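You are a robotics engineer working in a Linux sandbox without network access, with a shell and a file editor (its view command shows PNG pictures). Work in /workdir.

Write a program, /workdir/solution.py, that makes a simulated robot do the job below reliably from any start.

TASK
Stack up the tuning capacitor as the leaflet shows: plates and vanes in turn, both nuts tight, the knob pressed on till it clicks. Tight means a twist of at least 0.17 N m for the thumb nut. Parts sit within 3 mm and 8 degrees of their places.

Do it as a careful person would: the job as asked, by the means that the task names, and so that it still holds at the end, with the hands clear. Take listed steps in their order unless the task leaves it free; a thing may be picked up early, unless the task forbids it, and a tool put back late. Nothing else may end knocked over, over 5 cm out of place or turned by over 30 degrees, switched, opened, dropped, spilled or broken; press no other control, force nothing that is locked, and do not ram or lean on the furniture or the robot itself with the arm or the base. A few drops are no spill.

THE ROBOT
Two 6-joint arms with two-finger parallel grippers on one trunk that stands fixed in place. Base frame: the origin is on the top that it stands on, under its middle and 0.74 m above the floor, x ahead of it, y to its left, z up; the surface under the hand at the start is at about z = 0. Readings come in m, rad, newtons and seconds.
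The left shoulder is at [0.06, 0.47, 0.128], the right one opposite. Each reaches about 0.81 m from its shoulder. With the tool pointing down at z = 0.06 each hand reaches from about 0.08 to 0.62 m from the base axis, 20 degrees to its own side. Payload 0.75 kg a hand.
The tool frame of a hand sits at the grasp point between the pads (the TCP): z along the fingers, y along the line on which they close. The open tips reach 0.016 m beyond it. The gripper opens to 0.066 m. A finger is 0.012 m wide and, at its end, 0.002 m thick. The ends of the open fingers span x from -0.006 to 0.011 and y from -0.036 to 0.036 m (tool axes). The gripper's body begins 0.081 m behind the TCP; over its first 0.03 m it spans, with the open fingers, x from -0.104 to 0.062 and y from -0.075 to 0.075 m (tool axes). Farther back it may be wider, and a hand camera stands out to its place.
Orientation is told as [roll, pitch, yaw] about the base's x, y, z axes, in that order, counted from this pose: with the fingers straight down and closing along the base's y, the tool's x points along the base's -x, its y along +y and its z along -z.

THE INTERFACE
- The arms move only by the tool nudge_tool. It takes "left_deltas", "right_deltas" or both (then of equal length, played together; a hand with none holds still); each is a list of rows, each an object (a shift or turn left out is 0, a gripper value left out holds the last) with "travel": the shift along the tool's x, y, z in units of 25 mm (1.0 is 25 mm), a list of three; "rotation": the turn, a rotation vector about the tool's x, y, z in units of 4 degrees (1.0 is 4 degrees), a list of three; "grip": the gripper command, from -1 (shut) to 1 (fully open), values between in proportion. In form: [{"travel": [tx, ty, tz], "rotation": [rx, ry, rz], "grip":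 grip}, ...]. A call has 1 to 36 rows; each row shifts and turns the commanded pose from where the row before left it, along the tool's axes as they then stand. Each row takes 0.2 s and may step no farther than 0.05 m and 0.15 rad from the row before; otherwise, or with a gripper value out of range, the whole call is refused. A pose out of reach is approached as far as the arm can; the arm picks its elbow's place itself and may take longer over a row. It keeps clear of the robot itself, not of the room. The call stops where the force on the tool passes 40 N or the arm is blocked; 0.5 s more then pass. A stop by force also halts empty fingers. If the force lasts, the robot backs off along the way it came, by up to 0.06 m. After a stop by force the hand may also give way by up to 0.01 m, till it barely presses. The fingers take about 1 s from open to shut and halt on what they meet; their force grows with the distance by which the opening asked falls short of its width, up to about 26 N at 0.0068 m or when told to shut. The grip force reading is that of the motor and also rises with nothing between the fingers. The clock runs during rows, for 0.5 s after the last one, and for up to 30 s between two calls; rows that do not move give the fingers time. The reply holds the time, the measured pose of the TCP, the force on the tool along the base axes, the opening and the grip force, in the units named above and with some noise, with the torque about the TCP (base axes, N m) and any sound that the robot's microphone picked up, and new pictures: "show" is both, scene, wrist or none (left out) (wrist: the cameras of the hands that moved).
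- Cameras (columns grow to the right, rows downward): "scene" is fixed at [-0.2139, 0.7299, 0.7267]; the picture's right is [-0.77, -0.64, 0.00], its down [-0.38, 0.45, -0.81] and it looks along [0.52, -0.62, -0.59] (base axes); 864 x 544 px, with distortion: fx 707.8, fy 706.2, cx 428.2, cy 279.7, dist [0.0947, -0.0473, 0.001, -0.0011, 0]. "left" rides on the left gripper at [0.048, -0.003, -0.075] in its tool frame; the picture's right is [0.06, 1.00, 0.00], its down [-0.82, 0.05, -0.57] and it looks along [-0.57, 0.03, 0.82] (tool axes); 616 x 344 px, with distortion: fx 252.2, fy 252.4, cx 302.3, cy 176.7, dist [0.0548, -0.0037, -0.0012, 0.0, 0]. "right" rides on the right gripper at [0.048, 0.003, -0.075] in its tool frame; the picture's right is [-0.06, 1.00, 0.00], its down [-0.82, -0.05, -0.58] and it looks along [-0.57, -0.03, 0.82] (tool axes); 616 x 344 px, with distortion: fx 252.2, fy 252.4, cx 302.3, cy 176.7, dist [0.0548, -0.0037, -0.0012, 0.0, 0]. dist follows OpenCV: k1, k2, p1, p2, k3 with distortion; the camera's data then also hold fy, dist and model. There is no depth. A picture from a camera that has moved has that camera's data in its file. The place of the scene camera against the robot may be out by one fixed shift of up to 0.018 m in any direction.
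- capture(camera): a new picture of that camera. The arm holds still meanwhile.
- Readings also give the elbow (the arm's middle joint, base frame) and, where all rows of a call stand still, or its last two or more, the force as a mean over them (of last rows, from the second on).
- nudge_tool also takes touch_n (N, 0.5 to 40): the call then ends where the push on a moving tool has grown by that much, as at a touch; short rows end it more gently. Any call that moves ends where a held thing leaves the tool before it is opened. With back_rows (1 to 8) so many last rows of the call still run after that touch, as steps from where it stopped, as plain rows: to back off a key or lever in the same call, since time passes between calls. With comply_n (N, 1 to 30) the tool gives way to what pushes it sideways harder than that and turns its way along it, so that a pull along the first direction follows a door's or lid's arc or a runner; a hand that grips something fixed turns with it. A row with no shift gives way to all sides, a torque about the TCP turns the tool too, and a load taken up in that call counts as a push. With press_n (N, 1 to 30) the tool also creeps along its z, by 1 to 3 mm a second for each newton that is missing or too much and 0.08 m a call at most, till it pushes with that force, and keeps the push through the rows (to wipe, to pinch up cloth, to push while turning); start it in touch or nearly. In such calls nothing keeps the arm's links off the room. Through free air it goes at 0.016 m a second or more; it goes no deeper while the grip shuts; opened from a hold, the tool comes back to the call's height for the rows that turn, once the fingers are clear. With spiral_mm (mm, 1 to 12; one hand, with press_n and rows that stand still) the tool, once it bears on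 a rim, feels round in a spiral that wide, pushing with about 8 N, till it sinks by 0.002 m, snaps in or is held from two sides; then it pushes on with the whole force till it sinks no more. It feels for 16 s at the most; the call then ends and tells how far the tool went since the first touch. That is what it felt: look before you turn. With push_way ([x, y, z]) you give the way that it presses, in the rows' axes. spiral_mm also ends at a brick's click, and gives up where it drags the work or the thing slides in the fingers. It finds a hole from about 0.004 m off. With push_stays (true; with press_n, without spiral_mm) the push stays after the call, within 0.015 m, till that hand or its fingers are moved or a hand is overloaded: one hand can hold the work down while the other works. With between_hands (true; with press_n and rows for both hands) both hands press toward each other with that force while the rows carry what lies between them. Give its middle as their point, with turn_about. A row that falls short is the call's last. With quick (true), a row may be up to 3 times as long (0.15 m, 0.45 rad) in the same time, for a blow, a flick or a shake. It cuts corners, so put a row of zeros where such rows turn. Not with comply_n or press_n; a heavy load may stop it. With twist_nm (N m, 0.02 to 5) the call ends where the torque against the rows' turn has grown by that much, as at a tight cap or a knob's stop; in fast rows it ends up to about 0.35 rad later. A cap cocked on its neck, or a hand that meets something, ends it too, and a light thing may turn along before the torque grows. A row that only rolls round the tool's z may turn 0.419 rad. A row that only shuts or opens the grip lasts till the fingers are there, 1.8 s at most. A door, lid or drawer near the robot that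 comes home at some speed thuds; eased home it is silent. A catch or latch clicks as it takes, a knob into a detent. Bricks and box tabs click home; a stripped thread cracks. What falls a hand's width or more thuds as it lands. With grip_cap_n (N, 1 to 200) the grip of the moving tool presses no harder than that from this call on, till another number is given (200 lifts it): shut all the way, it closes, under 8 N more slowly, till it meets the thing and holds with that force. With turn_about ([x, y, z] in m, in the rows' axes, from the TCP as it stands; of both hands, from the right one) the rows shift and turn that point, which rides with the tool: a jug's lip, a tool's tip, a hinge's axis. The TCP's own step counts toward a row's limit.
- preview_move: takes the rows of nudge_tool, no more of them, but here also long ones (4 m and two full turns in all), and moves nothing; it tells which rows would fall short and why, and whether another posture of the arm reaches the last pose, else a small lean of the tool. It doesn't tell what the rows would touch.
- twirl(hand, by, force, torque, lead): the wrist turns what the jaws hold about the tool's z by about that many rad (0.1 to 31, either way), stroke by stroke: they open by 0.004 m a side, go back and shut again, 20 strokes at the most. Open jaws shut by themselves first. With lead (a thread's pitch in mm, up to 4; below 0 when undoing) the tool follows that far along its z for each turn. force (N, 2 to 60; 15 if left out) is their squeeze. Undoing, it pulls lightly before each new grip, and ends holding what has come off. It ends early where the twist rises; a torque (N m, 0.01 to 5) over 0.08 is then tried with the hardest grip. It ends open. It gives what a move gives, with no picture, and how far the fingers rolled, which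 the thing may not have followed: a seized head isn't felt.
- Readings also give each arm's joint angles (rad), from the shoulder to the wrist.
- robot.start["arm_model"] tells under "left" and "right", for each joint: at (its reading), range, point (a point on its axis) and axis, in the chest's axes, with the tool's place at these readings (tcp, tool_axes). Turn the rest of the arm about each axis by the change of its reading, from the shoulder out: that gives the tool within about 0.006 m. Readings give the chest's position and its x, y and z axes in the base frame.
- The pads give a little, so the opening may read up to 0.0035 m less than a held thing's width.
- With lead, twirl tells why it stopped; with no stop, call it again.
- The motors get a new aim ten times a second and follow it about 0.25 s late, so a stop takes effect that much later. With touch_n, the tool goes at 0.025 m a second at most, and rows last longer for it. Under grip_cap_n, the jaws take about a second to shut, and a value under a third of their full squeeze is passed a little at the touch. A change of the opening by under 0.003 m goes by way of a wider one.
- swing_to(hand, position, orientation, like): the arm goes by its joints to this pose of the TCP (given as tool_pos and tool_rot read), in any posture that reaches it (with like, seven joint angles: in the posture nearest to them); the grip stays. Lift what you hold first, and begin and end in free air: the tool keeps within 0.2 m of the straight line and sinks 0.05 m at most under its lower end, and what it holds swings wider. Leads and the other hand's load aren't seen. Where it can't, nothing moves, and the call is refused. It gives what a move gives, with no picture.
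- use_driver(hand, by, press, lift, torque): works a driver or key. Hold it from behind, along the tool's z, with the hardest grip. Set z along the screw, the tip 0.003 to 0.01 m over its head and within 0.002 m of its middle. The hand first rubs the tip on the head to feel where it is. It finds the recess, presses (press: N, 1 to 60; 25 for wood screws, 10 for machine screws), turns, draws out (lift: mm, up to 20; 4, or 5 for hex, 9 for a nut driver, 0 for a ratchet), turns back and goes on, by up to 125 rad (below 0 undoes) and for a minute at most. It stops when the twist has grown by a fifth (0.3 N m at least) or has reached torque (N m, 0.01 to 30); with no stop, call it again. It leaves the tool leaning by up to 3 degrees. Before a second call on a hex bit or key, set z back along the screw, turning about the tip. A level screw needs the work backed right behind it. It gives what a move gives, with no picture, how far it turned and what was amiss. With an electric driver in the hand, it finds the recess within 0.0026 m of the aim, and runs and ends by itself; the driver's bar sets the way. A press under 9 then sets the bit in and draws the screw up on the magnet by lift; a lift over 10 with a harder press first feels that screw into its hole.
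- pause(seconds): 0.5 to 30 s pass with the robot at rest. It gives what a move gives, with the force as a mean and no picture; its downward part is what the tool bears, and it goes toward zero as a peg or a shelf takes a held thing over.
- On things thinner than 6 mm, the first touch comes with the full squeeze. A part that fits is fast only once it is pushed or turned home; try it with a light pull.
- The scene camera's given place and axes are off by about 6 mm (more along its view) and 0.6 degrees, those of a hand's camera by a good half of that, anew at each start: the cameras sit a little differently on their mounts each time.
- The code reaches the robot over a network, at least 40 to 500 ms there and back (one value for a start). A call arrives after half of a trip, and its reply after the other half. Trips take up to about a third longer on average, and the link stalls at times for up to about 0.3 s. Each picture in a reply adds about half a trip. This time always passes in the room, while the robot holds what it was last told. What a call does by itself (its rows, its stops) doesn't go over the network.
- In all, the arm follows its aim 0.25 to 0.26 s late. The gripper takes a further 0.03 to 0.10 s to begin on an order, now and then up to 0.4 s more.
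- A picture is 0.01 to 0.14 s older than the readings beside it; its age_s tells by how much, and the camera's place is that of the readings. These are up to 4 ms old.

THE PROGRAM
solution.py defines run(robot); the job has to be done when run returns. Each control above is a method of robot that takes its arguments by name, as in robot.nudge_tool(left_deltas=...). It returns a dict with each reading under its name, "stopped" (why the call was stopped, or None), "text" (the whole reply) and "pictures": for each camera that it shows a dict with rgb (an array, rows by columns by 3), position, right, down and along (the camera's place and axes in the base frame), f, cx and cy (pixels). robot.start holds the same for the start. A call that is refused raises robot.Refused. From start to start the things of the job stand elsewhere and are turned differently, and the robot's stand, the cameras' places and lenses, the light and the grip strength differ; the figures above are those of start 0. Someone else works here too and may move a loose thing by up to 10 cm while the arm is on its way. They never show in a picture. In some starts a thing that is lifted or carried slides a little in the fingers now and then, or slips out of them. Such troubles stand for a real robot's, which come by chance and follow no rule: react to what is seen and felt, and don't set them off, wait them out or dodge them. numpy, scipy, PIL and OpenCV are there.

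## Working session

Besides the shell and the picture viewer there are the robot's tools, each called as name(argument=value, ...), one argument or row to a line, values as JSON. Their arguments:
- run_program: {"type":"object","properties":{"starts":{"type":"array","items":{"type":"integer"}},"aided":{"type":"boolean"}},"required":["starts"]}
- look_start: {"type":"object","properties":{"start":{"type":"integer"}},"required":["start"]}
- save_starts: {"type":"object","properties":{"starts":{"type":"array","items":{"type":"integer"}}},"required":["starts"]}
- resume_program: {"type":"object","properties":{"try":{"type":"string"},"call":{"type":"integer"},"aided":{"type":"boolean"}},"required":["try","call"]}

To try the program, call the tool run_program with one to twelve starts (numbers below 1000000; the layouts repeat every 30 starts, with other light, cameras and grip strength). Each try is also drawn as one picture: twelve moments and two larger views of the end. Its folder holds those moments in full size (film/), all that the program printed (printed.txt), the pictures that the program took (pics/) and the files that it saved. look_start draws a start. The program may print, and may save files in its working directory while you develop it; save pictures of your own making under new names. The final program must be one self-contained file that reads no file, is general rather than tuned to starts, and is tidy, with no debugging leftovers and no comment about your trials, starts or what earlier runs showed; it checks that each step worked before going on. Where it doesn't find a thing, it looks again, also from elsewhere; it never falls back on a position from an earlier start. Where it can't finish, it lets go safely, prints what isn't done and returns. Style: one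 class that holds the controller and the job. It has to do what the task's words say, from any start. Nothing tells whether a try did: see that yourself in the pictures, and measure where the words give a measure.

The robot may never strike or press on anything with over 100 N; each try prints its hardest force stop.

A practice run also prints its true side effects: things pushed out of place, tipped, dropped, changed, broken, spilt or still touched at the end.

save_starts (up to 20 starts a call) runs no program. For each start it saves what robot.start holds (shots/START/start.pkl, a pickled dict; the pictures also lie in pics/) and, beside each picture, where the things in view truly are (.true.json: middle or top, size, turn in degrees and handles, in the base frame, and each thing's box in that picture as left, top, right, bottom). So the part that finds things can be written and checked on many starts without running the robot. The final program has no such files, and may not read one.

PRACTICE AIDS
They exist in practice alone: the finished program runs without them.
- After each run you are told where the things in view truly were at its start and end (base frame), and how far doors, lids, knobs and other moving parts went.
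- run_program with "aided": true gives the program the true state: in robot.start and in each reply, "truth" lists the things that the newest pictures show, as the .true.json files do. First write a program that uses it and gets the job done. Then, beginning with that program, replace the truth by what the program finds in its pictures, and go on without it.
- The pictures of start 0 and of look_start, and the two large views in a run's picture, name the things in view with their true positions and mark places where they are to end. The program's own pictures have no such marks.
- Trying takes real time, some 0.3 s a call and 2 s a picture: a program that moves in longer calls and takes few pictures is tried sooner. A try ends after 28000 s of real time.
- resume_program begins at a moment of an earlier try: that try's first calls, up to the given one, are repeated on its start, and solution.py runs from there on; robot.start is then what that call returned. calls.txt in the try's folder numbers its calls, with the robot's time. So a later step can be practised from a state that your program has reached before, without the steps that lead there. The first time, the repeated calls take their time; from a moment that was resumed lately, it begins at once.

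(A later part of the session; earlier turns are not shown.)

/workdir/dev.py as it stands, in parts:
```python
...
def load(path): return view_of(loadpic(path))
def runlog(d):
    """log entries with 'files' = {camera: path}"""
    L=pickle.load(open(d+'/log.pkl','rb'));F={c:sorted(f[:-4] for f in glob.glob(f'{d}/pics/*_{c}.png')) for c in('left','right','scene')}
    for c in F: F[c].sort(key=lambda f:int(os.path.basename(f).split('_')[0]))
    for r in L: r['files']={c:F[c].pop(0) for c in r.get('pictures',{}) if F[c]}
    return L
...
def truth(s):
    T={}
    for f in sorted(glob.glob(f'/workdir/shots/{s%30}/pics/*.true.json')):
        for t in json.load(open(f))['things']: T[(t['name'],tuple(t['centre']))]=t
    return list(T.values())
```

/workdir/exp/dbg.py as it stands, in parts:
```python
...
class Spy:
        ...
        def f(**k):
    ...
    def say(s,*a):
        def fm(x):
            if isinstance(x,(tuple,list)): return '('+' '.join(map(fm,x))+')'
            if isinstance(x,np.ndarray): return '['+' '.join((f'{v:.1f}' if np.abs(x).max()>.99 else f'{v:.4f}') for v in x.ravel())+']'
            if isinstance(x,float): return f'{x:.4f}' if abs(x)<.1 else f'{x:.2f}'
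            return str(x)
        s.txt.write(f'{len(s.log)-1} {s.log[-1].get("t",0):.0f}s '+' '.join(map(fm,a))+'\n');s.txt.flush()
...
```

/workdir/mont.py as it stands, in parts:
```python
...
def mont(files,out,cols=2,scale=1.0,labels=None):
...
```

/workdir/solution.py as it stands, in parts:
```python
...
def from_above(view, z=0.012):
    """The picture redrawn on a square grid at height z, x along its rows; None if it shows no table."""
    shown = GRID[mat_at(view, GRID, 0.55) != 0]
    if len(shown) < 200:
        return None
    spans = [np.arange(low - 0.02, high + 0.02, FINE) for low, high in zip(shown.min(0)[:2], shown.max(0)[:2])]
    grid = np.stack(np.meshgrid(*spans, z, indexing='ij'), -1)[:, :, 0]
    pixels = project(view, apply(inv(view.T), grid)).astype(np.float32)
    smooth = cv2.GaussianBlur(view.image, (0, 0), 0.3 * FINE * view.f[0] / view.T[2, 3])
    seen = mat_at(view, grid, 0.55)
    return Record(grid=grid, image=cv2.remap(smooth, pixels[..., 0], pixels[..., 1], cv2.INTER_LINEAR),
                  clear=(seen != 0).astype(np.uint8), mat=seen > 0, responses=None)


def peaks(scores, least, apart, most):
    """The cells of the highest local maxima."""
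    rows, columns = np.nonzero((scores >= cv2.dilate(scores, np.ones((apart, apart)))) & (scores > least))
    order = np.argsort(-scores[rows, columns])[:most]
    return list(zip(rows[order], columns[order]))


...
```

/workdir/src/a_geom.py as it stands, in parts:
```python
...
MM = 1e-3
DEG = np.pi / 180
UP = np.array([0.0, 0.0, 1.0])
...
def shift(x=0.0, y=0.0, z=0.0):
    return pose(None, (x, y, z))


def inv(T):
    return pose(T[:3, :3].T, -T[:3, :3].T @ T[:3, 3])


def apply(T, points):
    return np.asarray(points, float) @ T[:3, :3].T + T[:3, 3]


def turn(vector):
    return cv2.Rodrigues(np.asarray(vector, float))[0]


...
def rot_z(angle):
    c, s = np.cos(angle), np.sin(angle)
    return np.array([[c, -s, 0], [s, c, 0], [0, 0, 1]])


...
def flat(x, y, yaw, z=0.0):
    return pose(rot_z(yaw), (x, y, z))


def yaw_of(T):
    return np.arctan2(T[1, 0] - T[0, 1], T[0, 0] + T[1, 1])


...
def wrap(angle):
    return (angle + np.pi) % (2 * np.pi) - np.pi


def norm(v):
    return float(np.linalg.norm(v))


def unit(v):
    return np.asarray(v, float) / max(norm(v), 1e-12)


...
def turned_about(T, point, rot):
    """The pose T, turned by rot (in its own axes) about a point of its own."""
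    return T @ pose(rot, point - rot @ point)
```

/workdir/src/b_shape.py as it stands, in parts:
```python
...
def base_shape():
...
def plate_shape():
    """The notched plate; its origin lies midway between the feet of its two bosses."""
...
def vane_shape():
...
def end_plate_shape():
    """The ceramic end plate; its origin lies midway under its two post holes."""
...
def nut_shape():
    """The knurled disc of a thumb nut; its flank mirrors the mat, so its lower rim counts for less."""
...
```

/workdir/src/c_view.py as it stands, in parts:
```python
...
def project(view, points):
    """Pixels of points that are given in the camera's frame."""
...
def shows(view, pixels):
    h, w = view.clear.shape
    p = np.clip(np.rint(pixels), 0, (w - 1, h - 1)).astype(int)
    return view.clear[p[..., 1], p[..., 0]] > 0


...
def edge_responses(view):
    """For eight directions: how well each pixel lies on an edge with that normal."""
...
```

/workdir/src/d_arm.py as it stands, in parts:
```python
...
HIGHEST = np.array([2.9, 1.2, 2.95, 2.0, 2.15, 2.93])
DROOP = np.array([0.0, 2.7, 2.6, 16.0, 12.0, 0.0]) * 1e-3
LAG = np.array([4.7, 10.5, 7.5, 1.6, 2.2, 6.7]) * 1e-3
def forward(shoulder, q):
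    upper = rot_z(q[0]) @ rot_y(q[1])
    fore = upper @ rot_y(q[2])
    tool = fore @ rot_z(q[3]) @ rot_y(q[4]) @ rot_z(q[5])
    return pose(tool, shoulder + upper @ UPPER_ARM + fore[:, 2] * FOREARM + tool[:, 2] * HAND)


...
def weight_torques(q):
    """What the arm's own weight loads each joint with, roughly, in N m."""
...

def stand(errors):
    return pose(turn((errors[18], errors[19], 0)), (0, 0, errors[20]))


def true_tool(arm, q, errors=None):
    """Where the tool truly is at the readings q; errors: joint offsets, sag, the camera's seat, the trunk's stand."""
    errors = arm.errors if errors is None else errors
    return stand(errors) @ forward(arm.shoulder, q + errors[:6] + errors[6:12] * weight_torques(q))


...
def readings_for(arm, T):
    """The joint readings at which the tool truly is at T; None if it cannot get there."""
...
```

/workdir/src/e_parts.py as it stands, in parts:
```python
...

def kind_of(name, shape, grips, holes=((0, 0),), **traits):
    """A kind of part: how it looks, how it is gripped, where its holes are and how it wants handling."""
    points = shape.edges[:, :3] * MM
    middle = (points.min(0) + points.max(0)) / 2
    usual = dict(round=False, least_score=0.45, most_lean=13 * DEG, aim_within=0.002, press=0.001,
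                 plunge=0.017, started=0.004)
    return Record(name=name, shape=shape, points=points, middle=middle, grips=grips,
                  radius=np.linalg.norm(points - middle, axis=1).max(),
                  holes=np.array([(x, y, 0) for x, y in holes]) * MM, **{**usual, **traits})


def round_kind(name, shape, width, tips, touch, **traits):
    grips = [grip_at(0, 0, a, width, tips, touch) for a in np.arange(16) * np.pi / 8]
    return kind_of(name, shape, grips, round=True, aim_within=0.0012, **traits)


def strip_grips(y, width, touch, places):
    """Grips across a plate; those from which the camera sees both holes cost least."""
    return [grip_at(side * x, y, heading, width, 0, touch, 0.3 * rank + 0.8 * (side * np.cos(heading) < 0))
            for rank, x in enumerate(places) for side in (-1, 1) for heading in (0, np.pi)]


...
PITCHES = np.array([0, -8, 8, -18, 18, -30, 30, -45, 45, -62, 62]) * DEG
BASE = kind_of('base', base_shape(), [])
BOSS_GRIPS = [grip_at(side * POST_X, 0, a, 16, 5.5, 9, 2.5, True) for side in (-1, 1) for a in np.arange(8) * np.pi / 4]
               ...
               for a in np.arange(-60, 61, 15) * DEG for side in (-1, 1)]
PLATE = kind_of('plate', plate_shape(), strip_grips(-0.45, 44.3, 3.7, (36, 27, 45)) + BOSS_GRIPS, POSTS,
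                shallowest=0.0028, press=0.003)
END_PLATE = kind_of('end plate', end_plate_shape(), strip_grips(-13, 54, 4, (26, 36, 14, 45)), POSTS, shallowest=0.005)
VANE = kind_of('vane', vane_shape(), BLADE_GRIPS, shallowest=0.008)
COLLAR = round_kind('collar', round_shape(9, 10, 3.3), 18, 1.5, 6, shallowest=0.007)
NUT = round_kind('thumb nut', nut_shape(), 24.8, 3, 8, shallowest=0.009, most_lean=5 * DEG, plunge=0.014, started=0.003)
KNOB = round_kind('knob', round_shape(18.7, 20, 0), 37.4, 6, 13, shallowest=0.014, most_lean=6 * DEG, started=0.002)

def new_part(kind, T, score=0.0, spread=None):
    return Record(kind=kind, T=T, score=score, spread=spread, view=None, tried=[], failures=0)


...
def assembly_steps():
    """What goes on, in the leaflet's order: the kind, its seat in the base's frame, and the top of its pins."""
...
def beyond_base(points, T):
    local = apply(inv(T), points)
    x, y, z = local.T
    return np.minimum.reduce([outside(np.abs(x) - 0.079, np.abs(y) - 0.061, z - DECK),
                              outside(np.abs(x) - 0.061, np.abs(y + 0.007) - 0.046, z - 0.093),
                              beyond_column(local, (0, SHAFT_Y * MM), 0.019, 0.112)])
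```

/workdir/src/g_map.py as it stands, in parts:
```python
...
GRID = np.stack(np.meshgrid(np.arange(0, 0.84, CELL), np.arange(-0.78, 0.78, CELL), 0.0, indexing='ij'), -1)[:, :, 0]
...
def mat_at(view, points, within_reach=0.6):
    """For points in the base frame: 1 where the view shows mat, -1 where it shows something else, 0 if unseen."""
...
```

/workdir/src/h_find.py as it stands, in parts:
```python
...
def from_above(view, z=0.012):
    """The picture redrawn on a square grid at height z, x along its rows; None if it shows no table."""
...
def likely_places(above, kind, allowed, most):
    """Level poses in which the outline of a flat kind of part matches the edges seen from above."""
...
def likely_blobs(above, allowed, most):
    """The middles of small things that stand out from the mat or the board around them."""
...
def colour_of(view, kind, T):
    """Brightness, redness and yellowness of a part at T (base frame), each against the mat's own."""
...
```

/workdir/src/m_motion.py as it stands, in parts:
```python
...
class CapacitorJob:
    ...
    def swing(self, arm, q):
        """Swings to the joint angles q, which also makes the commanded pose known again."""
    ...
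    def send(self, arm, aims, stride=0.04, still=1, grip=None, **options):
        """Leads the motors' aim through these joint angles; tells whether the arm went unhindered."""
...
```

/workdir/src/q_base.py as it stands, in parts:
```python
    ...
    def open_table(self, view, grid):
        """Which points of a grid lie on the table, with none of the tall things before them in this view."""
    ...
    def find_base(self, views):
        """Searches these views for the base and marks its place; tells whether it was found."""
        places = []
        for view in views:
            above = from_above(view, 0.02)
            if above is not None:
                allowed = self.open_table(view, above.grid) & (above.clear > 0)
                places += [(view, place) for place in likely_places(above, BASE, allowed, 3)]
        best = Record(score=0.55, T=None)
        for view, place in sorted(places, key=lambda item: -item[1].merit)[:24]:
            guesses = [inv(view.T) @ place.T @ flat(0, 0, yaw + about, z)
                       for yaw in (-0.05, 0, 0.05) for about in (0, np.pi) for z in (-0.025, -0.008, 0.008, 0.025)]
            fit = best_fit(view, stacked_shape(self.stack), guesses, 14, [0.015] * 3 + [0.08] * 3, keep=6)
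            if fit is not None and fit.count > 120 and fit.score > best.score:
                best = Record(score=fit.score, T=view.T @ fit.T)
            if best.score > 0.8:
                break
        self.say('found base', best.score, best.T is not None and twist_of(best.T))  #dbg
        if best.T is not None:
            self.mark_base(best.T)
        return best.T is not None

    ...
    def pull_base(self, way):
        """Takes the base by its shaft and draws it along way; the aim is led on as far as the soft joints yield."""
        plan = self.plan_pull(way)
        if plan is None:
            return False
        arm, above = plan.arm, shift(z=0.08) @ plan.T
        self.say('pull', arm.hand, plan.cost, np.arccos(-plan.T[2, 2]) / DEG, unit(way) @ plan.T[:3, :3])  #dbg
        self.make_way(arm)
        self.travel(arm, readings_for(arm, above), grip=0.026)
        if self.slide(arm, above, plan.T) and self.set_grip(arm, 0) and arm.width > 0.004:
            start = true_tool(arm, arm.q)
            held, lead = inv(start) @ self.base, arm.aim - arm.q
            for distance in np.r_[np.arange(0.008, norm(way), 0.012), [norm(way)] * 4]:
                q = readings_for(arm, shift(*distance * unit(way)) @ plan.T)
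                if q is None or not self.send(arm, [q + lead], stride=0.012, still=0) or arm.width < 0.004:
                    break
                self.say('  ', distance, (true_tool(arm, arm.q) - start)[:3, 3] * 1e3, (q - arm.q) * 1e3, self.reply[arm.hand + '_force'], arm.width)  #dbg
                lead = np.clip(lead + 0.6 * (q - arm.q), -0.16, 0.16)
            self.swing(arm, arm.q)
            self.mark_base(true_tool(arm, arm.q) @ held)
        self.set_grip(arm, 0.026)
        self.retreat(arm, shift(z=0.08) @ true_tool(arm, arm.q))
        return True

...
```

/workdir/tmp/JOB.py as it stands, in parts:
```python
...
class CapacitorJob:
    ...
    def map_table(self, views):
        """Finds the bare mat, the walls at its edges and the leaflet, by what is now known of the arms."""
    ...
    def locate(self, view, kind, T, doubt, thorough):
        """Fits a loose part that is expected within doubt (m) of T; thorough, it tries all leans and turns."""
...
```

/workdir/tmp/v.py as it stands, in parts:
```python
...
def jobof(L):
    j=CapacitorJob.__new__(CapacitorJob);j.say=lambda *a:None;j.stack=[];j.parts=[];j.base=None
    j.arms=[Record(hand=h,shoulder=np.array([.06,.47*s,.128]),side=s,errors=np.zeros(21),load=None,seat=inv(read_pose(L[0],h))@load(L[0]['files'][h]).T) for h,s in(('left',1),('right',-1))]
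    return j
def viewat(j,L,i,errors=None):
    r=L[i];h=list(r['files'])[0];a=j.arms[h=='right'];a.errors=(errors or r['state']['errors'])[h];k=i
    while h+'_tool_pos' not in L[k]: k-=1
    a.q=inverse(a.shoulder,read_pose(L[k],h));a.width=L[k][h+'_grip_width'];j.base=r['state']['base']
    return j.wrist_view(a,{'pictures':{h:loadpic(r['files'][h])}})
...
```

```bash
cd /workdir && for s in 0 18 10 5; do echo "== $s"; grep -v -E "locate|load|fingers| base (left|right)|settle" runs/022_start$s/trace.txt | cut -c1-190; done
```

```text
== 0
16 46s map 0.72 -0.70 0.63 [0.6060 -0.0380 0.0000 0.0000 0.0000 0.0250]
16 46s TRUE BASE (0.33 -0.0120 0.0510) 2.95
16 46s found base 0.84 [0.3 0.0 -0.0 -0.1 -0.1 3.0]
21 86s calibrated right [0.0 -0.4 -0.4 -0.7 0.4 4.3] [-1.4 0.7 0.1] [0.3 -0.0 -0.0 -0.0 -0.0 2.9]
21 86s ok True
29 135s calibrated left [1.4 -0.6 0.6 -3.5 -0.4 2.4] [-3.0 -0.1 2.8] [0.3 -0.0 -0.0 -0.0 0.0 2.9]
29 135s ok True
29 135s map 0.69 -0.69 0.60 [0.5860 -0.0580 0.0000 0.0000 0.0000 -0.0200]
29 135s 13
29 135s shift 1.06 -0.14 None False
29 135s handovers 1.06
29 135s TRUE BASE ((0.33 -0.0120 0.0510) 2.95)
29 135s real time 147.54 cpu 21.42 pictures 20
== 18
16 51s map 0.73 -0.72 0.63 [0.6380 -0.0660 0.0000 0.0000 0.0000 -0.0350]
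16 51s TRUE BASE (0.42 -0.0190 0.0510) -0.56
16 51s found base 0.80 [0.4266 -0.0324 0.0037 -0.0158 -0.0179 -0.5777]
22 97s calibrated right [0.0 0.1 -0.1 1.3 -1.7 -1.1] [0.3 2.1 7.1] [0.4200 -0.0129 -0.0001 0.0003 -0.0002 -0.5550]
22 97s ok True
29 142s calibrated left [0.9 -0.2 0.9 -1.5 -1.6 -0.6] [-1.6 -0.7 4.2] [0.4234 -0.0164 -0.0001 0.0002 -0.0003 -0.5619]
29 142s ok True
29 142s map 0.74 -0.69 0.60 [0.6360 -0.0420 0.0000 0.0000 0.0000 0.0200]
29 142s 13
29 142s shift 45.24 1.62 [-0.0834 -0.0136 0.0000] (thumb nut)
29 142s grasp left 6 0.0000 0.27 0.0000
30 153s grasp left 5 0.0500 0.0900 2.05
35 165s at grasp [-0.4 0.2 1.1] [-1.2 0.3 0.4 -1.2 -2.3 3.0] (0.80 -0.70 1.60)
36 167s shut 0.0239 0.0248
37 170s put down thumb nut [0.1491 0.0008 0.0227]
41 180s shift 45.24 0.42 [-0.0834 -0.0136 0.0000] ()
41 180s pull right 1.27 8.03 [0.4067 0.9117 -0.0577]
46 200s    0.0080 [-0.1340 -0.3353 0.0192] [9.1 -8.2 15.4 -4.0 16.7 6.0] (11.60 12.30 4.50) 0.0097
47 202s    0.0200 [-6.1 -8.0 -0.2] [21.8 -8.2 15.1 3.0 11.8 3.7] (14.80 13.80 3.80) 0.0097
48 203s    0.0320 [-16.3 -16.3 -0.4] [29.6 3.7 -6.3 9.7 15.9 -5.2] (11.50 8.30 3.30) 0.0098
49 205s    0.0440 [-25.2 -21.5 -0.2] [37.1 -1.2 4.5 13.5 -2.9 6.0] (18.50 8.70 3.60) 0.0098
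50 206s    0.0560 [-37.5 -25.2 -0.4] [38.3 2.4 -2.2 16.0 -4.9 -1.4] (20.10 5.20 2.30) 0.0098
51 207s    0.0680 [-48.5 -26.5 -0.4] [38.7 1.2 -0.1 18.5 -4.4 -2.9] (22.00 1.40 3.30) 0.0099
52 209s STOPPED stopped in row 2 (right hand): the arm was blocked; the commanded pose is now the measured one
60 249s calibrated right [-0.4 0.1 0.5 1.2 -1.8 -1.1] [0.4 2.2 7.1] [0.3602 -0.0401 0.0000 0.0001 -0.0003 -0.5545]
60 249s ok True
66 289s calibrated left [0.9 0.3 0.5 -1.5 -1.6 -0.5] [-1.5 -0.7 4.2] [0.3610 -0.0410 0.0001 0.0003 -0.0002 -0.5557]
66 289s ok True
66 289s handovers 3.68
66 289s TRUE BASE ((0.35 -0.0410 0.0510) -0.56)
66 289s real time 309.50 cpu 45.39 pictures 29
== 10
16 49s map 0.74 -0.73 0.54 [0.6260 -0.1300 0.0000 0.0000 0.0000 0.0000]
16 49s TRUE BASE (0.36 -0.12 0.0510) 2.64
16 49s found base 0.89 [0.4 -0.1 0.0 0.0 0.0 2.6]
21 90s calibrated right [0.1 1.1 -0.2 -0.7 -1.2 -2.8] [-2.3 0.9 4.6] [0.4 -0.1 -0.0 0.0 -0.0 2.6]
21 90s ok True
27 128s calibrated left [-0.3 0.4 -0.8 1.9 1.2 -3.3] [-0.3 -1.2 2.3] [0.4 -0.1 -0.0 -0.0 -0.0 2.6]
27 128s ok True
27 128s map 0.74 -0.74 0.56 [0.6360 -0.1260 0.0000 0.0000 0.0000 0.0200]
27 128s 13
27 128s shift 5.00 0.58 [-0.0819 0.0728 0.0000] ()
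27 128s pull right 0.17 0.0082 [-0.2290 0.9734 -0.0001]
32 148s    0.0080 [-0.0009 0.0026 0.0958] [17.2 1.4 -9.2 0.0 7.5 14.3] (-1.40 -4.20 -0.60) 0.0079
33 150s    0.0200 [-0.0148 0.0335 0.1912] [37.6 -1.1 -4.8 11.2 -2.0 9.7] (1.80 -8.20 -1.30) 0.0077
34 151s    0.0320 [-0.1405 -0.0060 0.3142] [55.2 -0.1 -6.3 29.0 -5.9 0.4] (7.80 -13.30 0.0000) 0.0079
35 153s    0.0440 [-19.2 19.3 0.4] [27.9 -5.1 3.1 19.3 -8.1 -4.7] (8.70 -11.90 -3.60) 0.0079
36 154s    0.0560 [-35.6 33.6 0.5] [11.9 -3.9 1.4 9.0 -2.9 3.7] (8.30 -18.90 6.60) 0.0078
37 156s    0.0680 [-46.4 43.3 1.0] [7.7 -4.2 3.6 6.2 -4.7 0.4] (6.60 -16.70 8.20) 0.0078
38 157s    0.0800 [-59.0 52.8 1.2] [1.2 1.3 -5.0 2.4 2.7 -4.7] (6.80 -12.60 -0.30) 0.0078
39 158s    0.0920 [-72.3 63.5 1.5] [-6.1 -1.7 1.0 -5.6 -3.8 1.2] (7.20 -16.40 2.30) 0.0079
40 159s    0.10 [-79.7 70.2 1.7] [-2.9 1.1 -3.1 -3.8 -0.1 3.9] (8.10 -15.60 0.60) 0.0079
41 160s    0.11 [-85.2 75.4 1.6] [-6.9 -1.2 0.9 -3.0 -1.6 0.5] (6.20 -15.60 1.10) 0.0079
42 162s    0.11 [-85.3 75.4 1.6] [-7.1 -1.0 0.6 -3.0 -1.5 -1.6] (5.90 -15.60 -2.70) 0.0079
43 163s    0.11 [-85.3 75.5 1.6] [-7.2 -1.3 1.1 -3.0 -1.7 -1.7] (6.90 -14.50 -3.80) 0.0079
44 164s    0.11 [-85.3 75.5 1.5] [-7.1 -2.8 3.3 -3.2 -4.4 -0.7] (5.40 -13.30 -2.90) 0.0079
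51 198s calibrated right [0.6 1.1 -0.2 -0.7 -1.2 -3.2] [-2.3 0.9 4.7] [0.3 -0.0 0.0 0.0 -0.0 2.7]
51 198s ok True
57 239s calibrated left [-0.4 0.6 -1.1 2.0 1.2 -3.5] [-0.3 -1.2 2.3] [0.3 -0.0 0.0 -0.0 -0.0 2.7]
57 239s ok True
57 239s handovers 0.0000
57 239s TRUE BASE ((0.27 -0.0400 0.0510) 2.65)
57 239s real time 265.88 cpu 35.70 pictures 26
== 5
16 46s map 0.70 -0.60 0.68 [0.5680 0.0420 0.0000 0.0000 0.0000 -0.0400]
16 46s TRUE BASE (0.37 0.0950 0.0510) -1.62
16 46s found base 0.85 [0.4 0.1 0.0 0.0 0.0 -1.6]
21 79s calibrated right [0.0 0.4 0.3 0.1 0.8 4.5] [0.1 1.5 -0.1] [0.4 0.1 -0.0 0.0 0.0 -1.6]
21 79s ok True
28 118s calibrated left [-0.9 0.8 -0.1 2.4 0.7 -1.7] [-1.3 4.6 0.6] [0.4 0.1 -0.0 0.0 -0.0 -1.6]
28 118s ok True
28 118s map 0.68 -0.59 0.70 [0.5780 0.0620 0.0000 0.0000 0.0000 -0.0200]
28 118s 13
28 118s shift 6.00 3.81 [-0.0234 -0.0957 0.0000] (vane)
28 118s grasp right 9 0.0000 0.34 0.0000
30 134s grasp right 9 0.0600 0.11 2.17
34 142s at grasp [0.0321 0.0398 0.3033] [-1.7 -0.4 0.0 0.7 0.1 5.4] (0.80 1.00 1.40)
35 143s shut 0.0512 0.0519
36 146s put down vane [0.5113 -0.3596 0.0189]
40 155s shift 6.00 4.31 [-0.0834 -0.0757 0.0000] (thumb nut knob)
40 155s grasp left 15 0.0000 0.20 0.0000
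42 167s grasp left 5 0.0300 0.0800 0.98
50 184s at grasp [-0.0542 -0.2853 -0.4940] [-0.9 0.8 -0.7 3.0 -1.8 -0.1] (0.80 -1.00 2.50)
51 185s shut 0.0238 0.0248
52 188s put down thumb nut [0.1050 0.2093 0.0190]
56 197s shift 6.00 3.78 [-0.0534 -0.0857 0.0000] (knob)
56 197s grasp right 15 0.0000 0.23 0.0000
58 210s grasp right 11 0.38 0.50 14.68
65 224s at grasp [-0.2 -3.5 6.8] [3.0 -0.6 -3.4 -1.2 3.2 1.6] (-1.60 -7.60 10.30)
66 226s shut 0.0378 0.0374
67 228s put down knob [0.0918 -0.1242 0.0235]
71 236s shift 7.00 3.51 [-0.0534 -0.0857 0.0000] ()
71 236s pull left 0.62 0.0120 [0.1997 -0.9799 -0.0002]
76 255s    0.0080 [0.0051 -0.0893 -0.0984] [-17.2 5.9 -8.7 -1.8 1.2 -1.5] (-3.10 6.50 5.10) 0.0096
77 256s    0.0200 [-0.0194 -0.2945 -0.1072] [-36.2 13.4 -22.1 -12.0 -2.4 -0.3] (-3.80 16.10 9.40) 0.0096
78 257s    0.0320 [1.0 -4.2 -1.4] [-50.9 -0.1 -3.9 -23.9 -30.1 3.9] (-1.20 18.60 4.80) 0.0097
79 258s    0.0440 [-5.0 -26.5 -2.7] [-38.7 -12.8 14.4 -17.0 -5.7 -3.3] (4.90 20.20 10.50) 0.0096
80 260s    0.0560 [-11.6 -35.0 -2.7] [-38.9 -0.8 -7.0 -20.1 11.1 0.4] (7.80 17.50 1.30) 0.0096
81 261s STOPPED stopped in row 3 (left hand): the arm was blocked; the commanded pose is now the measured one
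89 294s calibrated left [-0.9 0.7 -0.1 2.4 0.7 -1.7] [-1.3 4.6 0.6] [0.3 0.0 0.0 0.0 -0.0 -1.6]
89 294s ok True
96 333s calibrated right [-0.1 0.8 -0.2 0.1 0.9 4.5] [0.1 1.5 -0.1] [0.3 0.0 0.0 0.0 -0.0 -1.6]
96 333s ok True
96 333s handovers 13.17
96 333s TRUE BASE ((0.34 0.0480 0.0510) -1.62)
96 333s real time 380.67 cpu 61.26 pictures 35
```

```bash
cd /workdir && python3 - <<'E'
def sub(p,a,b,n=1):
    s=open(p).read();assert s.count(a)>=1,(p,a);open(p,'w').write(s.replace(a,b) if n==0 else s.replace(a,b,n))
sub('src/d_arm.py','''DROOP = np.array([0.0, 2.7''','''DROOP = np.array([13.3, 2.7''')
sub('src/d_arm.py','''def stand(errors):''','''def force_torques(q, force):
    """What each joint has to exert for the tool to push with this force."""
    here = forward(np.zeros(3), q)[:3, 3]
    return np.array([forward(np.zeros(3), q + step)[:3, 3] - here for step in np.eye(6) * 1e-4]) @ force / 1e-4


def stand(errors):''')
s=open('src/q_base.py').read()
a=s.index("            held, lead = inv(start)");b=s.index("            self.swing(arm, arm.q)\n            self.mark_base")
s=s[:a]+'''            held, force, done = inv(start) @ self.base, 8 * unit(way) + 6 * UP, 0.0
            for _ in range(12 + int(norm(way) / 0.01)):
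                goal = shift(*min(done + 0.018, norm(way)) * unit(way)) @ plan.T
                q = readings_for(arm, goal)
                if q is None or arm.width < 0.004 or done > norm(way) - 0.005:
                    break
                self.send(arm, [q + DROOP * (force_torques(q, force) - weight_torques(q))], stride=0.015, still=0)
                moved = (true_tool(arm, arm.q) - start)[:3, 3]
                self.say('  ', force, moved * 1e3, (q - arm.q) * 1e3, self.reply[arm.hand + '_force'], arm.width)  #dbg
                force[:2] += 170 * (goal - plan.T)[:2, 3] - 170 * moved[:2]
                force[:2] *= min(1.0, 18 / norm(force[:2]))
                done = moved @ unit(way)
'''+s[b:]
s=s.replace("draws it along way; the aim is led on as far as the soft joints yield.","draws it along way, easing its weight and pulling harder while it lags.")
open('src/q_base.py','w').write(s)
E
cat > tmp/sets.py <<'E'
exec(open('tmp/v.py').read())
KINDS={'notched plate':PLATE,'brass vane':VANE,'ceramic end plate':END_PLATE,'red collar':COLLAR,'thumb nut':NUT,'fluted black knob':KNOB}
def survey_set(d):
    """job, views (calibrated), truth"""
    L=runlog('runs/'+d);s=int(d.split('start')[1]);j=jobof(L);I=[i for i,r in enumerate(L) if r['tag']=='survey' and r['files']]
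    last=[r for r in L if r['tag']=='calib'][-1];k=[i for i,r in enumerate(L) if r is last][0];st=L[min(k+1,len(L)-1)]['state']
    V=[viewat(j,L,i,st['errors']) for i in I];j.base=st['base'];j.marks=[j.base];j.rejected=[];j.map_table(V)
    T={(t['name'],tuple(t['centre'])):t for t in truth(s)+[t for r in L[:17] for t in r.get('truth',[])] if t['name'] in KINDS}
    return j,V,list(T.values())
SETS=['012_start9','012_start20','012_start22','012_start27','022_start0','022_start5','022_start10','022_start18']
E
cat > tmp/t4.py <<'E'
exec(open('tmp/sets.py').read())
out=[]
for d in sys.argv[2:]:
    j,V,TT=survey_set(d);t0=time.time()
    for vi,v in enumerate(V):
        A=from_above(v)
        ok=j.open_table(v,A.grid)&(A.clear>0)&(beyond_base(A.grid.reshape(-1,3),j.base)>0.004).reshape(A.clear.shape)
        C=[(k,c) for k in(END_PLATE,PLATE,VANE) for c in likely_places(A,k,ok,4)]+[(k,c) for c in likely_blobs(A,ok,12) for k in(KNOB,NUT,COLLAR)]
        for k,c in C:
            T=c.T if not k.round else shift(*c.T[:2,3]);p=apply(T,k.middle)
            t=min(TT,key=lambda t:norm(np.subtract(t['centre'][:2],p[:2])));dist=norm(np.subtract(t['centre'][:2],p[:2]))
            lab=KINDS[t['name']].name if dist<(.016 if KINDS[t['name']].round else .025) else 'near '+KINDS[t['name']].name if dist<KINDS[t['name']].radius else '-'
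            col=colour_of(v,k,shift(z=.006)@T)
            out.append(dict(d=d,v=vi,kind=k.name,lab=lab,merit=float(c.merit),col=col,T=T,id=(d,tuple(t['centre'])),r=norm(p-v.T[:3,3])))
    print(d,time.time()-t0,len(TT))
pickle.dump(out,open(sys.argv[1],'wb'))
E
(python3 tmp/t4.py tmp/c1.pkl 012_start9 012_start20 012_start22 012_start27 & python3 tmp/t4.py tmp/c2.pkl 022_start0 022_start5 022_start10 022_start18; wait)
python3 - <<'E'
import pickle,numpy as np
np.set_printoptions(linewidth=200,suppress=True,precision=2)
o=pickle.load(open('/workdir/tmp/c1.pkl','rb'))+pickle.load(open('/workdir/tmp/c2.pkl','rb'))
for k in('end plate','plate','vane','knob','thumb nut','collar'):
    T=[c for c in o if c['kind']==k and c['lab']==k];F=[c for c in o if c['kind']==k and c['lab']=='-']
    print(k,'true',len(T),'distinct',len({c['id'] for c in T}),'false',len(F))
    for n,S in(('T',T),('F',F)):
        X=np.array([[c['merit'],*c['col']] for c in S]);print('  ',n,*[np.percentile(X[:,i],[0,5,50,95,100]) for i in range(4)])
E
```

```text
012_start9 9.805438041687012 13
012_start20 9.427861213684082 13
012_start22 9.93144965171814 13
012_start27 10.166147470474243 13
022_start0 9.80995774269104 13
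022_start5 10.056812524795532 13
022_start10 10.387616634368896 13
022_start18 10.495694160461426 13
end plate true 28 distinct 8 false 290
   T [0.29 0.32 0.49 0.59 0.6 ] [0.21 0.29 0.58 0.7  0.73] [0.14 0.17 0.23 0.27 0.35] [-0.19 -0.17 -0.12 -0.06  0.12]
   F [0.24 0.26 0.34 0.39 0.42] [-0.35 -0.17  0.04  0.45  0.57] [-0.05 -0.01  0.02  0.36  0.38] [-0.09 -0.03  0.    0.11  0.12]
plate true 80 distinct 31 false 256
   T [0.33 0.35 0.44 0.55 0.58] [-0.17  0.04  0.58  0.72  0.82] [0.14 0.17 0.22 0.26 0.27] [-0.24 -0.23 -0.15 -0.09 -0.08]
   F [0.24 0.26 0.31 0.38 0.44] [-0.27 -0.13  0.29  0.53  0.61] [-0.03 -0.01  0.31  0.36  0.38] [-0.13 -0.02  0.06  0.11  0.14]
vane true 102 distinct 32 false 202
   T [0.29 0.33 0.58 0.63 0.65] [-0.34 -0.1   0.33  0.73  0.88] [0.01 0.19 0.43 0.5  0.52] [-0.14  0.08  0.83  0.99  1.07]
   F [0.24 0.25 0.3  0.35 0.38] [-0.7  -0.22  0.09  0.43  0.58] [-0.02 -0.01  0.1   0.36  0.53] [-0.28 -0.07  0.01  0.11  0.14]
knob true 14 distinct 7 false 727
   T [0.32 0.34 0.4  0.4  0.4 ] [-1.21 -1.16 -0.85 -0.3  -0.17] [0.07 0.12 0.25 0.28 0.29] [-0.12 -0.12 -0.08 -0.04 -0.03]
   F [0.11 0.17 0.34 0.38 0.4 ] [-1.58 -0.69 -0.04  0.49  0.69] [-0.13 -0.01  0.25  0.38  1.04] [-0.66 -0.21 -0.    0.16  0.61]
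thumb nut true 15 distinct 11 false 727
   T [0.23 0.24 0.3  0.36 0.39] [-0.23 -0.13  0.42  0.68  0.7 ] [0.09 0.11 0.21 0.29 0.33] [-0.21 -0.2  -0.13  0.03  0.08]
   F [0.11 0.17 0.34 0.38 0.4 ] [-1.61 -0.91 -0.01  0.52  0.73] [-0.21 -0.04  0.27  0.77  1.07] [-1.03 -0.75 -0.    0.42  0.9 ]
collar true 8 distinct 6 false 727
   T [0.31 0.31 0.32 0.33 0.33] [-0.77 -0.66 -0.42 -0.3  -0.27] [0.69 0.7  0.8  1.09 1.1 ] [-0.08 -0.08 -0.04  0.08  0.12]
   F [0.11 0.17 0.34 0.38 0.4 ] [-1.65 -1.01 -0.14  0.53  0.74] [-0.25 -0.03  0.27  0.84  1.38] [-1.03 -0.82  0.    0.52  0.99]
```

```bash
cd /workdir && cat > src/h_find.py <<'E'


# ---------------------------------------------------------------- finding things anywhere in a picture

FINE = 0.002


def from_above(view, z=0.012):
    """The picture redrawn on a square grid at height z, x along its rows; None if it shows no table."""
    shown = GRID[mat_at(view, GRID, 0.55) != 0]
    if len(shown) < 200:
        return None
    spans = [np.arange(low - 0.02, high + 0.02, FINE) for low, high in zip(shown.min(0)[:2], shown.max(0)[:2])]
    grid = np.stack(np.meshgrid(*spans, z, indexing='ij'), -1)[:, :, 0]
    pixels = project(view, apply(inv(view.T), grid)).astype(np.float32)
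    smooth = cv2.GaussianBlur(view.image, (0, 0), 0.3 * FINE * view.f[0] / view.T[2, 3])
    return Record(view=view, grid=grid, image=cv2.remap(smooth, pixels[..., 0], pixels[..., 1], cv2.INTER_LINEAR),
                  clear=(mat_at(view, grid, 0.55) != 0).astype(np.uint8), responses=None)


def colour_match(view, colours, kind):
    """Near 1 for colours that a kind can have; brightness, redness and yellowness are taken against the mat's."""
    red, green, blue = np.moveaxis(np.log(colours + 4) - view.mat_colour, -1, 0)
    traits = np.stack([green, red - green, green - blue], -1)
    low, high = np.transpose(kind.colour)
    excess = np.maximum(np.maximum(low - traits, traits - high), 0) / (0.15, 0.05, 0.05)
    return np.exp(-0.5 * (excess ** 2).sum(-1))


def colour_share(view, kind, T, scale):
    """How much of a part's outline at T (base frame), scaled about its middle, has that kind's colour."""
    pixels = project(view, apply(inv(view.T) @ T, kind.middle + (kind.points - kind.middle) * scale))
    column, row = np.rint(pixels[shows(view, pixels)]).astype(int).T
    return float(colour_match(view, view.image[row, column], kind).mean()) if len(row) else 0.0


def peaks(scores, least, most):
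    """The cells of the highest local maxima."""
    rows, columns = np.nonzero((scores >= cv2.dilate(scores, np.ones((11, 11)))) & (scores > least))
    order = np.argsort(-scores[rows, columns])[:most]
    return list(zip(rows[order], columns[order]))


def outline_match(above, kind):
    """For each cell: how well a level part with its middle there matches the edges, and at which turn."""
    edges = kind.shape.edges
    rims = edges[(edges[:, 9] >= 0) & (edges[:, 5] == 0) & (edges[:, 2] < 25)]
    rims = rims[::1 + len(rims) // 90]
    pad, (height, width) = int(kind.radius / FINE) + 2, above.clear.shape
    responses = np.pad(edge_responses(above), ((0, 0), (pad, pad), (pad, pad)), constant_values=0.15)
    best, yaws = np.zeros((height, width), np.float32), np.zeros((height, width))
    for yaw in np.arange(72) * 5 * DEG:
        cells = np.rint((rims[:, :3] * MM - kind.middle) @ rot_z(yaw).T / FINE).astype(int) + pad
        normals = rims[:, 6:9] @ rot_z(yaw).T
        bins = np.rint(np.arctan2(normals[:, 0], normals[:, 1]) / np.pi * 8).astype(int) % 8
        scores = np.zeros_like(best)
        for index, (row, column, _) in zip(bins, cells):
            scores += responses[index, row:row + height, column:column + width]
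        yaws[scores > best] = yaw
        best = np.maximum(best, scores)
    return best / len(rims), yaws


def likely_places(above, kind, allowed, most):
    """Level poses in which a part may lie: flat kinds go by outline and colour, round ones by a spot of colour."""
    allowed = allowed & (above.clear > 0)
    if not allowed.any():
        return []
    match = (colour_match(above.view, above.image, kind) * allowed).astype(np.float32)
    if kind.round:
        size = kind.points[:, 0].max() / FINE
        scores, yaws = cv2.GaussianBlur(match, (0, 0), 0.5 * size) - cv2.GaussianBlur(match, (0, 0), 1.6 * size), 0 * match
    else:
        scores, yaws = outline_match(above, kind)
        scores *= 0.6 + 0.4 * np.minimum(1.5 * cv2.GaussianBlur(match, (0, 0), 5), 1)
    return [Record(view=above.view, T=flat(*above.grid[cell][:2], yaws[cell]) @ shift(*-kind.middle[:2]), merit=scores[cell])
            for cell in peaks(scores * allowed, 0.12 if kind.round else 0.25, most)]
E
python3 - <<'E'
def sub(p,a,b,n=1):
    s=open(p).read();assert s.count(a)>=1,(p,a);open(p,'w').write(s.replace(a,b) if n==0 else s.replace(a,b,n))
p='src/e_parts.py'
sub(p,"BASE = kind_of('base', base_shape(), [])","""WHITE, STEEL = ((0.2, 1.2), (0.12, 0.3), (-0.24, -0.04)), ((-0.45, 1.2), (0.13, 0.29), (-0.28, -0.06))
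BRASS, BLACK = ((-0.5, 1.2), (0.15, 0.62), (0.22, 1.4)), ((-2.2, -0.45), (0.1, 0.36), (-0.24, 0.0))
RED = ((-1.3, 0.3), (0.6, 1.6), (-0.25, 0.25))
BASE = kind_of('base', base_shape(), WHITE, [])""")
sub(p,"def kind_of(name, shape, grips,","def kind_of(name, shape, colour, grips,")
sub(p,"Record(name=name, shape=shape, points","Record(name=name, shape=shape, colour=colour, points")
sub(p,"def round_kind(name, shape, width","def round_kind(name, shape, colour, width")
sub(p,"kind_of(name, shape, grips, round","kind_of(name, shape, colour, grips, round")
sub(p,"plate_shape(), strip_grips(-0.45","plate_shape(), STEEL, strip_grips(-0.45")
sub(p,"end_plate_shape(), strip_grips(-13","end_plate_shape(), WHITE, strip_grips(-13")
sub(p,"vane_shape(), BLADE","vane_shape(), BRASS, BLADE")
sub(p,"3.3), 18,","3.3), RED, 18,")
sub(p,"nut_shape(), 24.8","nut_shape(), STEEL, 24.8")
sub(p,"20, 0), 37.4","20, 0), BLACK, 37.4")
p='src/q_base.py'
sub(p,"""                allowed = self.open_table(view, above.grid) & (above.clear > 0)
                places += [(view, place) for place in likely_places(above, BASE, allowed, 3)]
""","""                places += likely_places(above, BASE, self.open_table(view, above.grid), 3)
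""")
sub(p,"""        for view, place in sorted(places, key=lambda item: -item[1].merit)[:24]:
""","""        for place in sorted(places, key=lambda place: -place.merit)[:24]:
            view = place.view
""")
E
cat > src/r_parts.py <<'E'

    # ------------------------------------------------------------ finding the loose parts

    def unclaimed(self, above):
        """The cells of a view from above in which neither the capacitor nor a known part shows."""
        view, points = above.view, above.grid.reshape(-1, 3)
        taken = np.zeros_like(view.clear)
        bodies = [apply(part.T, part.kind.points) for part in self.parts]
        bodies += [apply(self.base, BASE.points[BASE.points[:, 2] < 0.03])]
        bodies += [apply(self.base @ step.seat, step.kind.points) for step in self.stack]
        for body in bodies:
            pixels = project(view, apply(inv(view.T), body))
            if shows(view, pixels).any():
                cv2.fillConvexPoly(taken, cv2.convexHull(np.rint(np.clip(pixels, -2000, 2000)).astype(np.int32)), 1)
        rest = Record(clear=view.clear * (cv2.dilate(taken, np.ones((5, 5))) == 0))
        return shows(rest, project(view, apply(inv(view.T), points))).reshape(above.clear.shape)

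    def missing(self, kind):
        """How many parts of a kind are still wanted, and neither known to lie somewhere nor in a hand."""
        wanted = sum(step.kind is kind for step in assembly_steps()[len(self.stack):])
        return wanted - sum(thing is not None and thing.kind is kind for thing in self.parts + [arm.load for arm in self.arms])

    def find_parts(self, views):
        """Searches these views for the parts that are missing, the big kinds first."""
        aboves = [above for above in map(from_above, views) if above is not None]
        tables = [self.open_table(above.view, above.grid) for above in aboves]
        for kind in (END_PLATE, PLATE, VANE, KNOB, NUT, COLLAR):
            missing, found = self.missing(kind), []
            places = [place for above, table in zip(aboves, tables) if missing > 0
                      for place in likely_places(above, kind, table & self.unclaimed(above), 4)]
            for place in sorted(places, key=lambda place: -place.merit)[:8 + 6 * missing]:
                if sum(part.score > 0.8 for part in found) >= missing:
                    break
                if not any(part.score > 0.8 and overlap(part, new_part(kind, place.T)) for part in found):
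                    found += self.spot(place, kind)
            for part in sorted(found, key=lambda part: -part.score):
                if self.missing(kind) > 0 and not any(overlap(part, other) for other in self.parts):
                    self.parts.append(part)
            self.say('found', kind.name, len(places), [(round(p.score, 2), apply(p.T, kind.middle)) for p in self.parts if p.kind is kind])  #dbg

    def spot(self, place, kind):
        """The part that lies at a likely place, if there is one, as a list."""
        view = place.view
        turns = [np.eye(4)] + [turned_about(np.eye(4), kind.middle, rot_z(np.pi))] * (len(kind.holes) > 1)
        fits = [self.locate(view, kind, place.T @ about, 0.01, True) for about in turns]
        fit = max((fit for fit in fits if fit is not None), key=lambda fit: fit.score, default=None)
        if fit is None or abs(apply(fit.T, kind.middle)[2] - 0.012) > 0.035:
            return []
        inside, outside = (colour_share(view, kind, fit.T, scale) for scale in (0.7, 1.6))
        self.log.append((kind, fit, inside, outside, place))  #dbg
        score = fit.score + 0.4 * (min(inside, 0.8) - 0.6) - 0.4 * max(0.0, outside - 0.3)
        return [new_part(kind, fit.T, score)] if score > 0.45 else []
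E
cat >> src/e_parts.py <<'E'


def overlap(a, b):
    """Whether two parts would lie in the same place."""
    apart = norm((apply(a.T, a.kind.middle) - apply(b.T, b.kind.middle))[:2])
    return apart < max(np.ptp(part.kind.points[:, :2], axis=0).min() for part in (a, b)) / 2 + 0.004
E
cat > tmp/t5.py <<'E'
exec(open('tmp/sets.py').read())
for d in sys.argv[1:]:
    j,V,TT=survey_set(d);t0=time.time();j.log=[];j.find_parts(V);txt=f'{d} {time.time()-t0:.0f}s n={len(j.log)}'
    def who(k,T):
        p=apply(T,k.middle);t=min(TT,key=lambda t:norm(np.subtract(t['centre'][:2],p[:2])));return t if norm(np.subtract(t['centre'][:2],p[:2]))<.018 and KINDS[t['name']] is k else None
    got=[who(p.kind,p.T) for p in j.parts]
    txt+=' | '+' '.join(f'{p.kind.name[:2]}{p.score:.2f}'+('' if t else f'!FALSE{apply(p.T,p.kind.middle)}') for p,t in zip(j.parts,got))
    txt+=''.join(f'\n   MISSED {t["name"]} {t["centre"]} {t["tilt"]}' for t in TT if not any(t is g for g in got))
    for p,t in zip(j.parts,got):
        if t and not p.kind.round and abs(wrap(yaw_of(p.T)-t['yaw']*DEG))>.15: txt+=f'\n   YAW {t["name"]} {wrap(yaw_of(p.T)-t["yaw"]*DEG):.2f}'
    txt+='\n   false: '+' '.join(f'{k.name[:2]}({f.score:.2f} {i:.1f} {o:.1f})' for k,f,i,o,pl in j.log if not who(k,f.T))
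    txt+='\n   true: '+' '.join(f'{k.name[:2]}({f.score:.2f} {i:.1f} {o:.1f})' for k,f,i,o,pl in j.log if who(k,f.T))
    print(txt)
E
(python3 tmp/t5.py 012_start9 012_start20 012_start22 012_start27 > tmp/o1 2>&1 & python3 tmp/t5.py 022_start0 022_start5 022_start10 022_start18 > tmp/o2 2>&1; wait); cat tmp/o1 tmp/o2
```

```text
012_start9 21s n=13 | en1.04 pl0.99 pl0.97 pl0.95 pl0.94 va1.02 va0.99 va0.98 va0.95 kn0.99 th0.94 th0.86 co1.00
   false: 
   true: en(0.96 1.0 0.2) pl(0.89 1.0 0.3) pl(0.88 1.0 0.3) pl(0.87 1.0 0.2) pl(0.91 1.0 0.1) va(0.90 0.9 0.2) va(0.94 1.0 0.2) va(0.91 0.7 0.2) va(0.91 0.9 0.2) kn(0.91 0.9 0.2) th(0.79 1.0 0.3) th(0.86 0.9 0.3) co(0.92 0.9 0.3)
012_start20 20s n=13 | en1.00 pl0.99 pl0.98 pl0.98 pl0.96 va1.01 va0.98 va0.97 va0.97 kn0.97 th0.94!FALSE[0.6277 0.3605 0.0237] th0.89 co0.93
   MISSED thumb nut [0.192, -0.079, 0.011] 48
   false: th(0.86 1.0 0.3)
   true: en(0.92 1.0 0.1) pl(0.90 1.0 0.1) pl(0.88 1.0 0.1) pl(0.91 1.0 0.2) pl(0.90 1.0 0.1) va(0.89 1.0 0.2) va(0.93 1.0 0.2) va(0.90 0.9 0.1) va(0.89 0.9 0.2) kn(0.89 0.8 0.2) th(0.81 0.9 0.3) co(0.85 0.9 0.3)
012_start22 22s n=14 | en0.94 pl1.00 pl0.95 pl0.93 pl0.92 va0.99 va0.97 va0.95 va0.85 kn0.83 th0.93 th0.89 co1.03
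   false: 
   true: en(0.86 1.0 0.1) pl(0.85 1.0 0.1) pl(0.87 1.0 0.1) pl(0.92 1.0 0.1) pl(0.84 1.0 0.1) va(0.89 1.0 0.2) va(0.91 1.0 0.3) va(0.87 1.0 0.2) va(0.71 1.0 0.2) va(0.77 1.0 0.2) kn(0.75 1.0 0.0) th(0.81 0.9 0.3) th(0.85 0.9 0.3) co(0.95 1.0 0.3)
012_start27 21s n=13 | en0.92 pl0.99 pl0.97 pl0.96 pl0.92 va0.99 va0.98 va0.95 va0.93 kn0.81 th0.92 th0.92 co0.97
   false: 
   true: en(0.84 1.0 0.1) pl(0.91 1.0 0.2) pl(0.89 1.0 0.1) pl(0.88 1.0 0.1) pl(0.84 1.0 0.1) va(0.90 0.9 0.2) va(0.85 1.0 0.2) va(0.87 1.0 0.2) va(0.91 1.0 0.2) kn(0.73 0.9 0.2) th(0.84 1.0 0.3) th(0.88 0.8 0.4) co(0.89 0.9 0.3)
022_start0 24s n=15 | en0.85 pl0.95 pl0.95 pl0.90 pl0.84 va1.01 va1.00 va0.99 va0.94 kn0.95 th1.00 th0.97 co1.00
   false: pl(0.51 0.7 0.7) pl(0.47 0.6 0.6)
   true: en(0.77 1.0 0.2) pl(0.76 1.0 0.1) pl(0.87 1.0 0.2) pl(0.82 1.0 0.3) pl(0.87 1.0 0.1) va(0.92 0.9 0.2) va(0.91 0.9 0.2) va(0.86 1.0 0.3) va(0.93 0.8 0.2) kn(0.87 0.9 0.2) th(0.89 0.9 0.3) th(0.92 1.0 0.3) co(0.92 0.8 0.3)
022_start5 19s n=13 | en0.88 pl1.00 pl0.99 pl0.97 pl0.96 va1.02 va1.00 va0.99 va0.98 kn0.92 th0.97 th0.96 co1.01
   false: 
   true: en(0.80 1.0 0.1) pl(0.88 1.0 0.1) pl(0.89 1.0 0.1) pl(0.92 1.0 0.1) pl(0.91 1.0 0.1) va(0.94 0.9 0.2) va(0.90 1.0 0.1) va(0.92 0.9 0.2) va(0.91 0.9 0.2) kn(0.84 0.9 0.0) th(0.89 0.9 0.3) th(0.89 1.0 0.3) co(0.93 1.0 0.3)
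022_start10 21s n=14 | en1.01 pl1.01 pl0.97 pl0.93 pl0.82 va1.02 va1.01 va1.01 va1.00 kn0.93 th0.95 th0.93 co0.88!FALSE[0.2624 0.5054 0.015 ]
   MISSED red collar [0.207, -0.167, 0.005] 0
   false: co(0.69 1.0 0.3) co(0.85 1.0 0.4)
   true: en(0.93 1.0 0.1) pl(0.93 1.0 0.1) pl(0.89 1.0 0.3) pl(0.84 1.0 0.5) pl(0.85 1.0 0.0) va(0.94 0.9 0.2) va(0.93 0.9 0.2) va(0.93 0.9 0.2) va(0.92 0.9 0.2) kn(0.85 1.0 0.0) th(0.87 1.0 0.3) th(0.85 1.0 0.3)
022_start18 24s n=17 | en0.87 pl0.97 pl0.96 pl0.96 pl0.91 va0.98 va0.96 va0.95 va0.84 kn0.95 th0.95 th0.88!FALSE[ 0.0239 -0.3828  0.0176] co0.86
   MISSED thumb nut [0.448, -0.437, 0.011] 47
   false: th(0.84 0.7 0.7) th(0.80 0.1 0.0) th(0.70 1.0 0.3) th(0.80 0.8 0.2)
   true: en(0.79 1.0 0.1) pl(0.83 1.0 0.3) pl(0.88 1.0 0.1) pl(0.89 1.0 0.1) pl(0.88 1.0 0.1) va(0.88 1.0 0.2) va(0.90 1.0 0.2) va(0.76 1.0 0.2) va(0.87 1.0 0.2) kn(0.87 0.9 0.1) th(0.87 1.0 0.3) co(0.55 1.0 0.2) co(0.78 1.0 0.2)
```

```bash
cd /workdir && rm -f tmp/m1.png && python3 - <<'E'
exec(open('tmp/sets.py').read())
ims=[];labs=[]
for d,P in (('012_start20',[(0.6277,0.3605,.02),(0.192,-0.079,.011)]),('022_start10',[(.2624,.5054,.01),(.207,-.167,.005)]),('022_start18',[(.0239,-.3828,.0176),(.448,-.437,.011),(.482,-.183,.01)])):
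    j,V,TT=survey_set(d)
    for p in P:
        n=0
        for vi,v in sorted(enumerate(V),key=lambda x:norm(x[1].T[:3,3]-p)):
            c=apply(inv(v.T),p);uv=project(v,c)
            if c[2]>0 and shows(v,uv) and n<3:
                r=30;im=cv2.copyMakeBorder(v.rgb[...,::-1],r,r,r,r,0);x,y=map(int,uv);ims.append(cv2.resize(im[y:y+2*r,x:x+2*r],None,fx=4,fy=4,interpolation=cv2.INTER_CUBIC));labs.append(f'{d[4:]} v{vi} {norm(c):.2f} {p[0]:.2f}');n+=1
mont(ims,'tmp/m1.png',6,1,labs)
E
```

```text
(no output)
```

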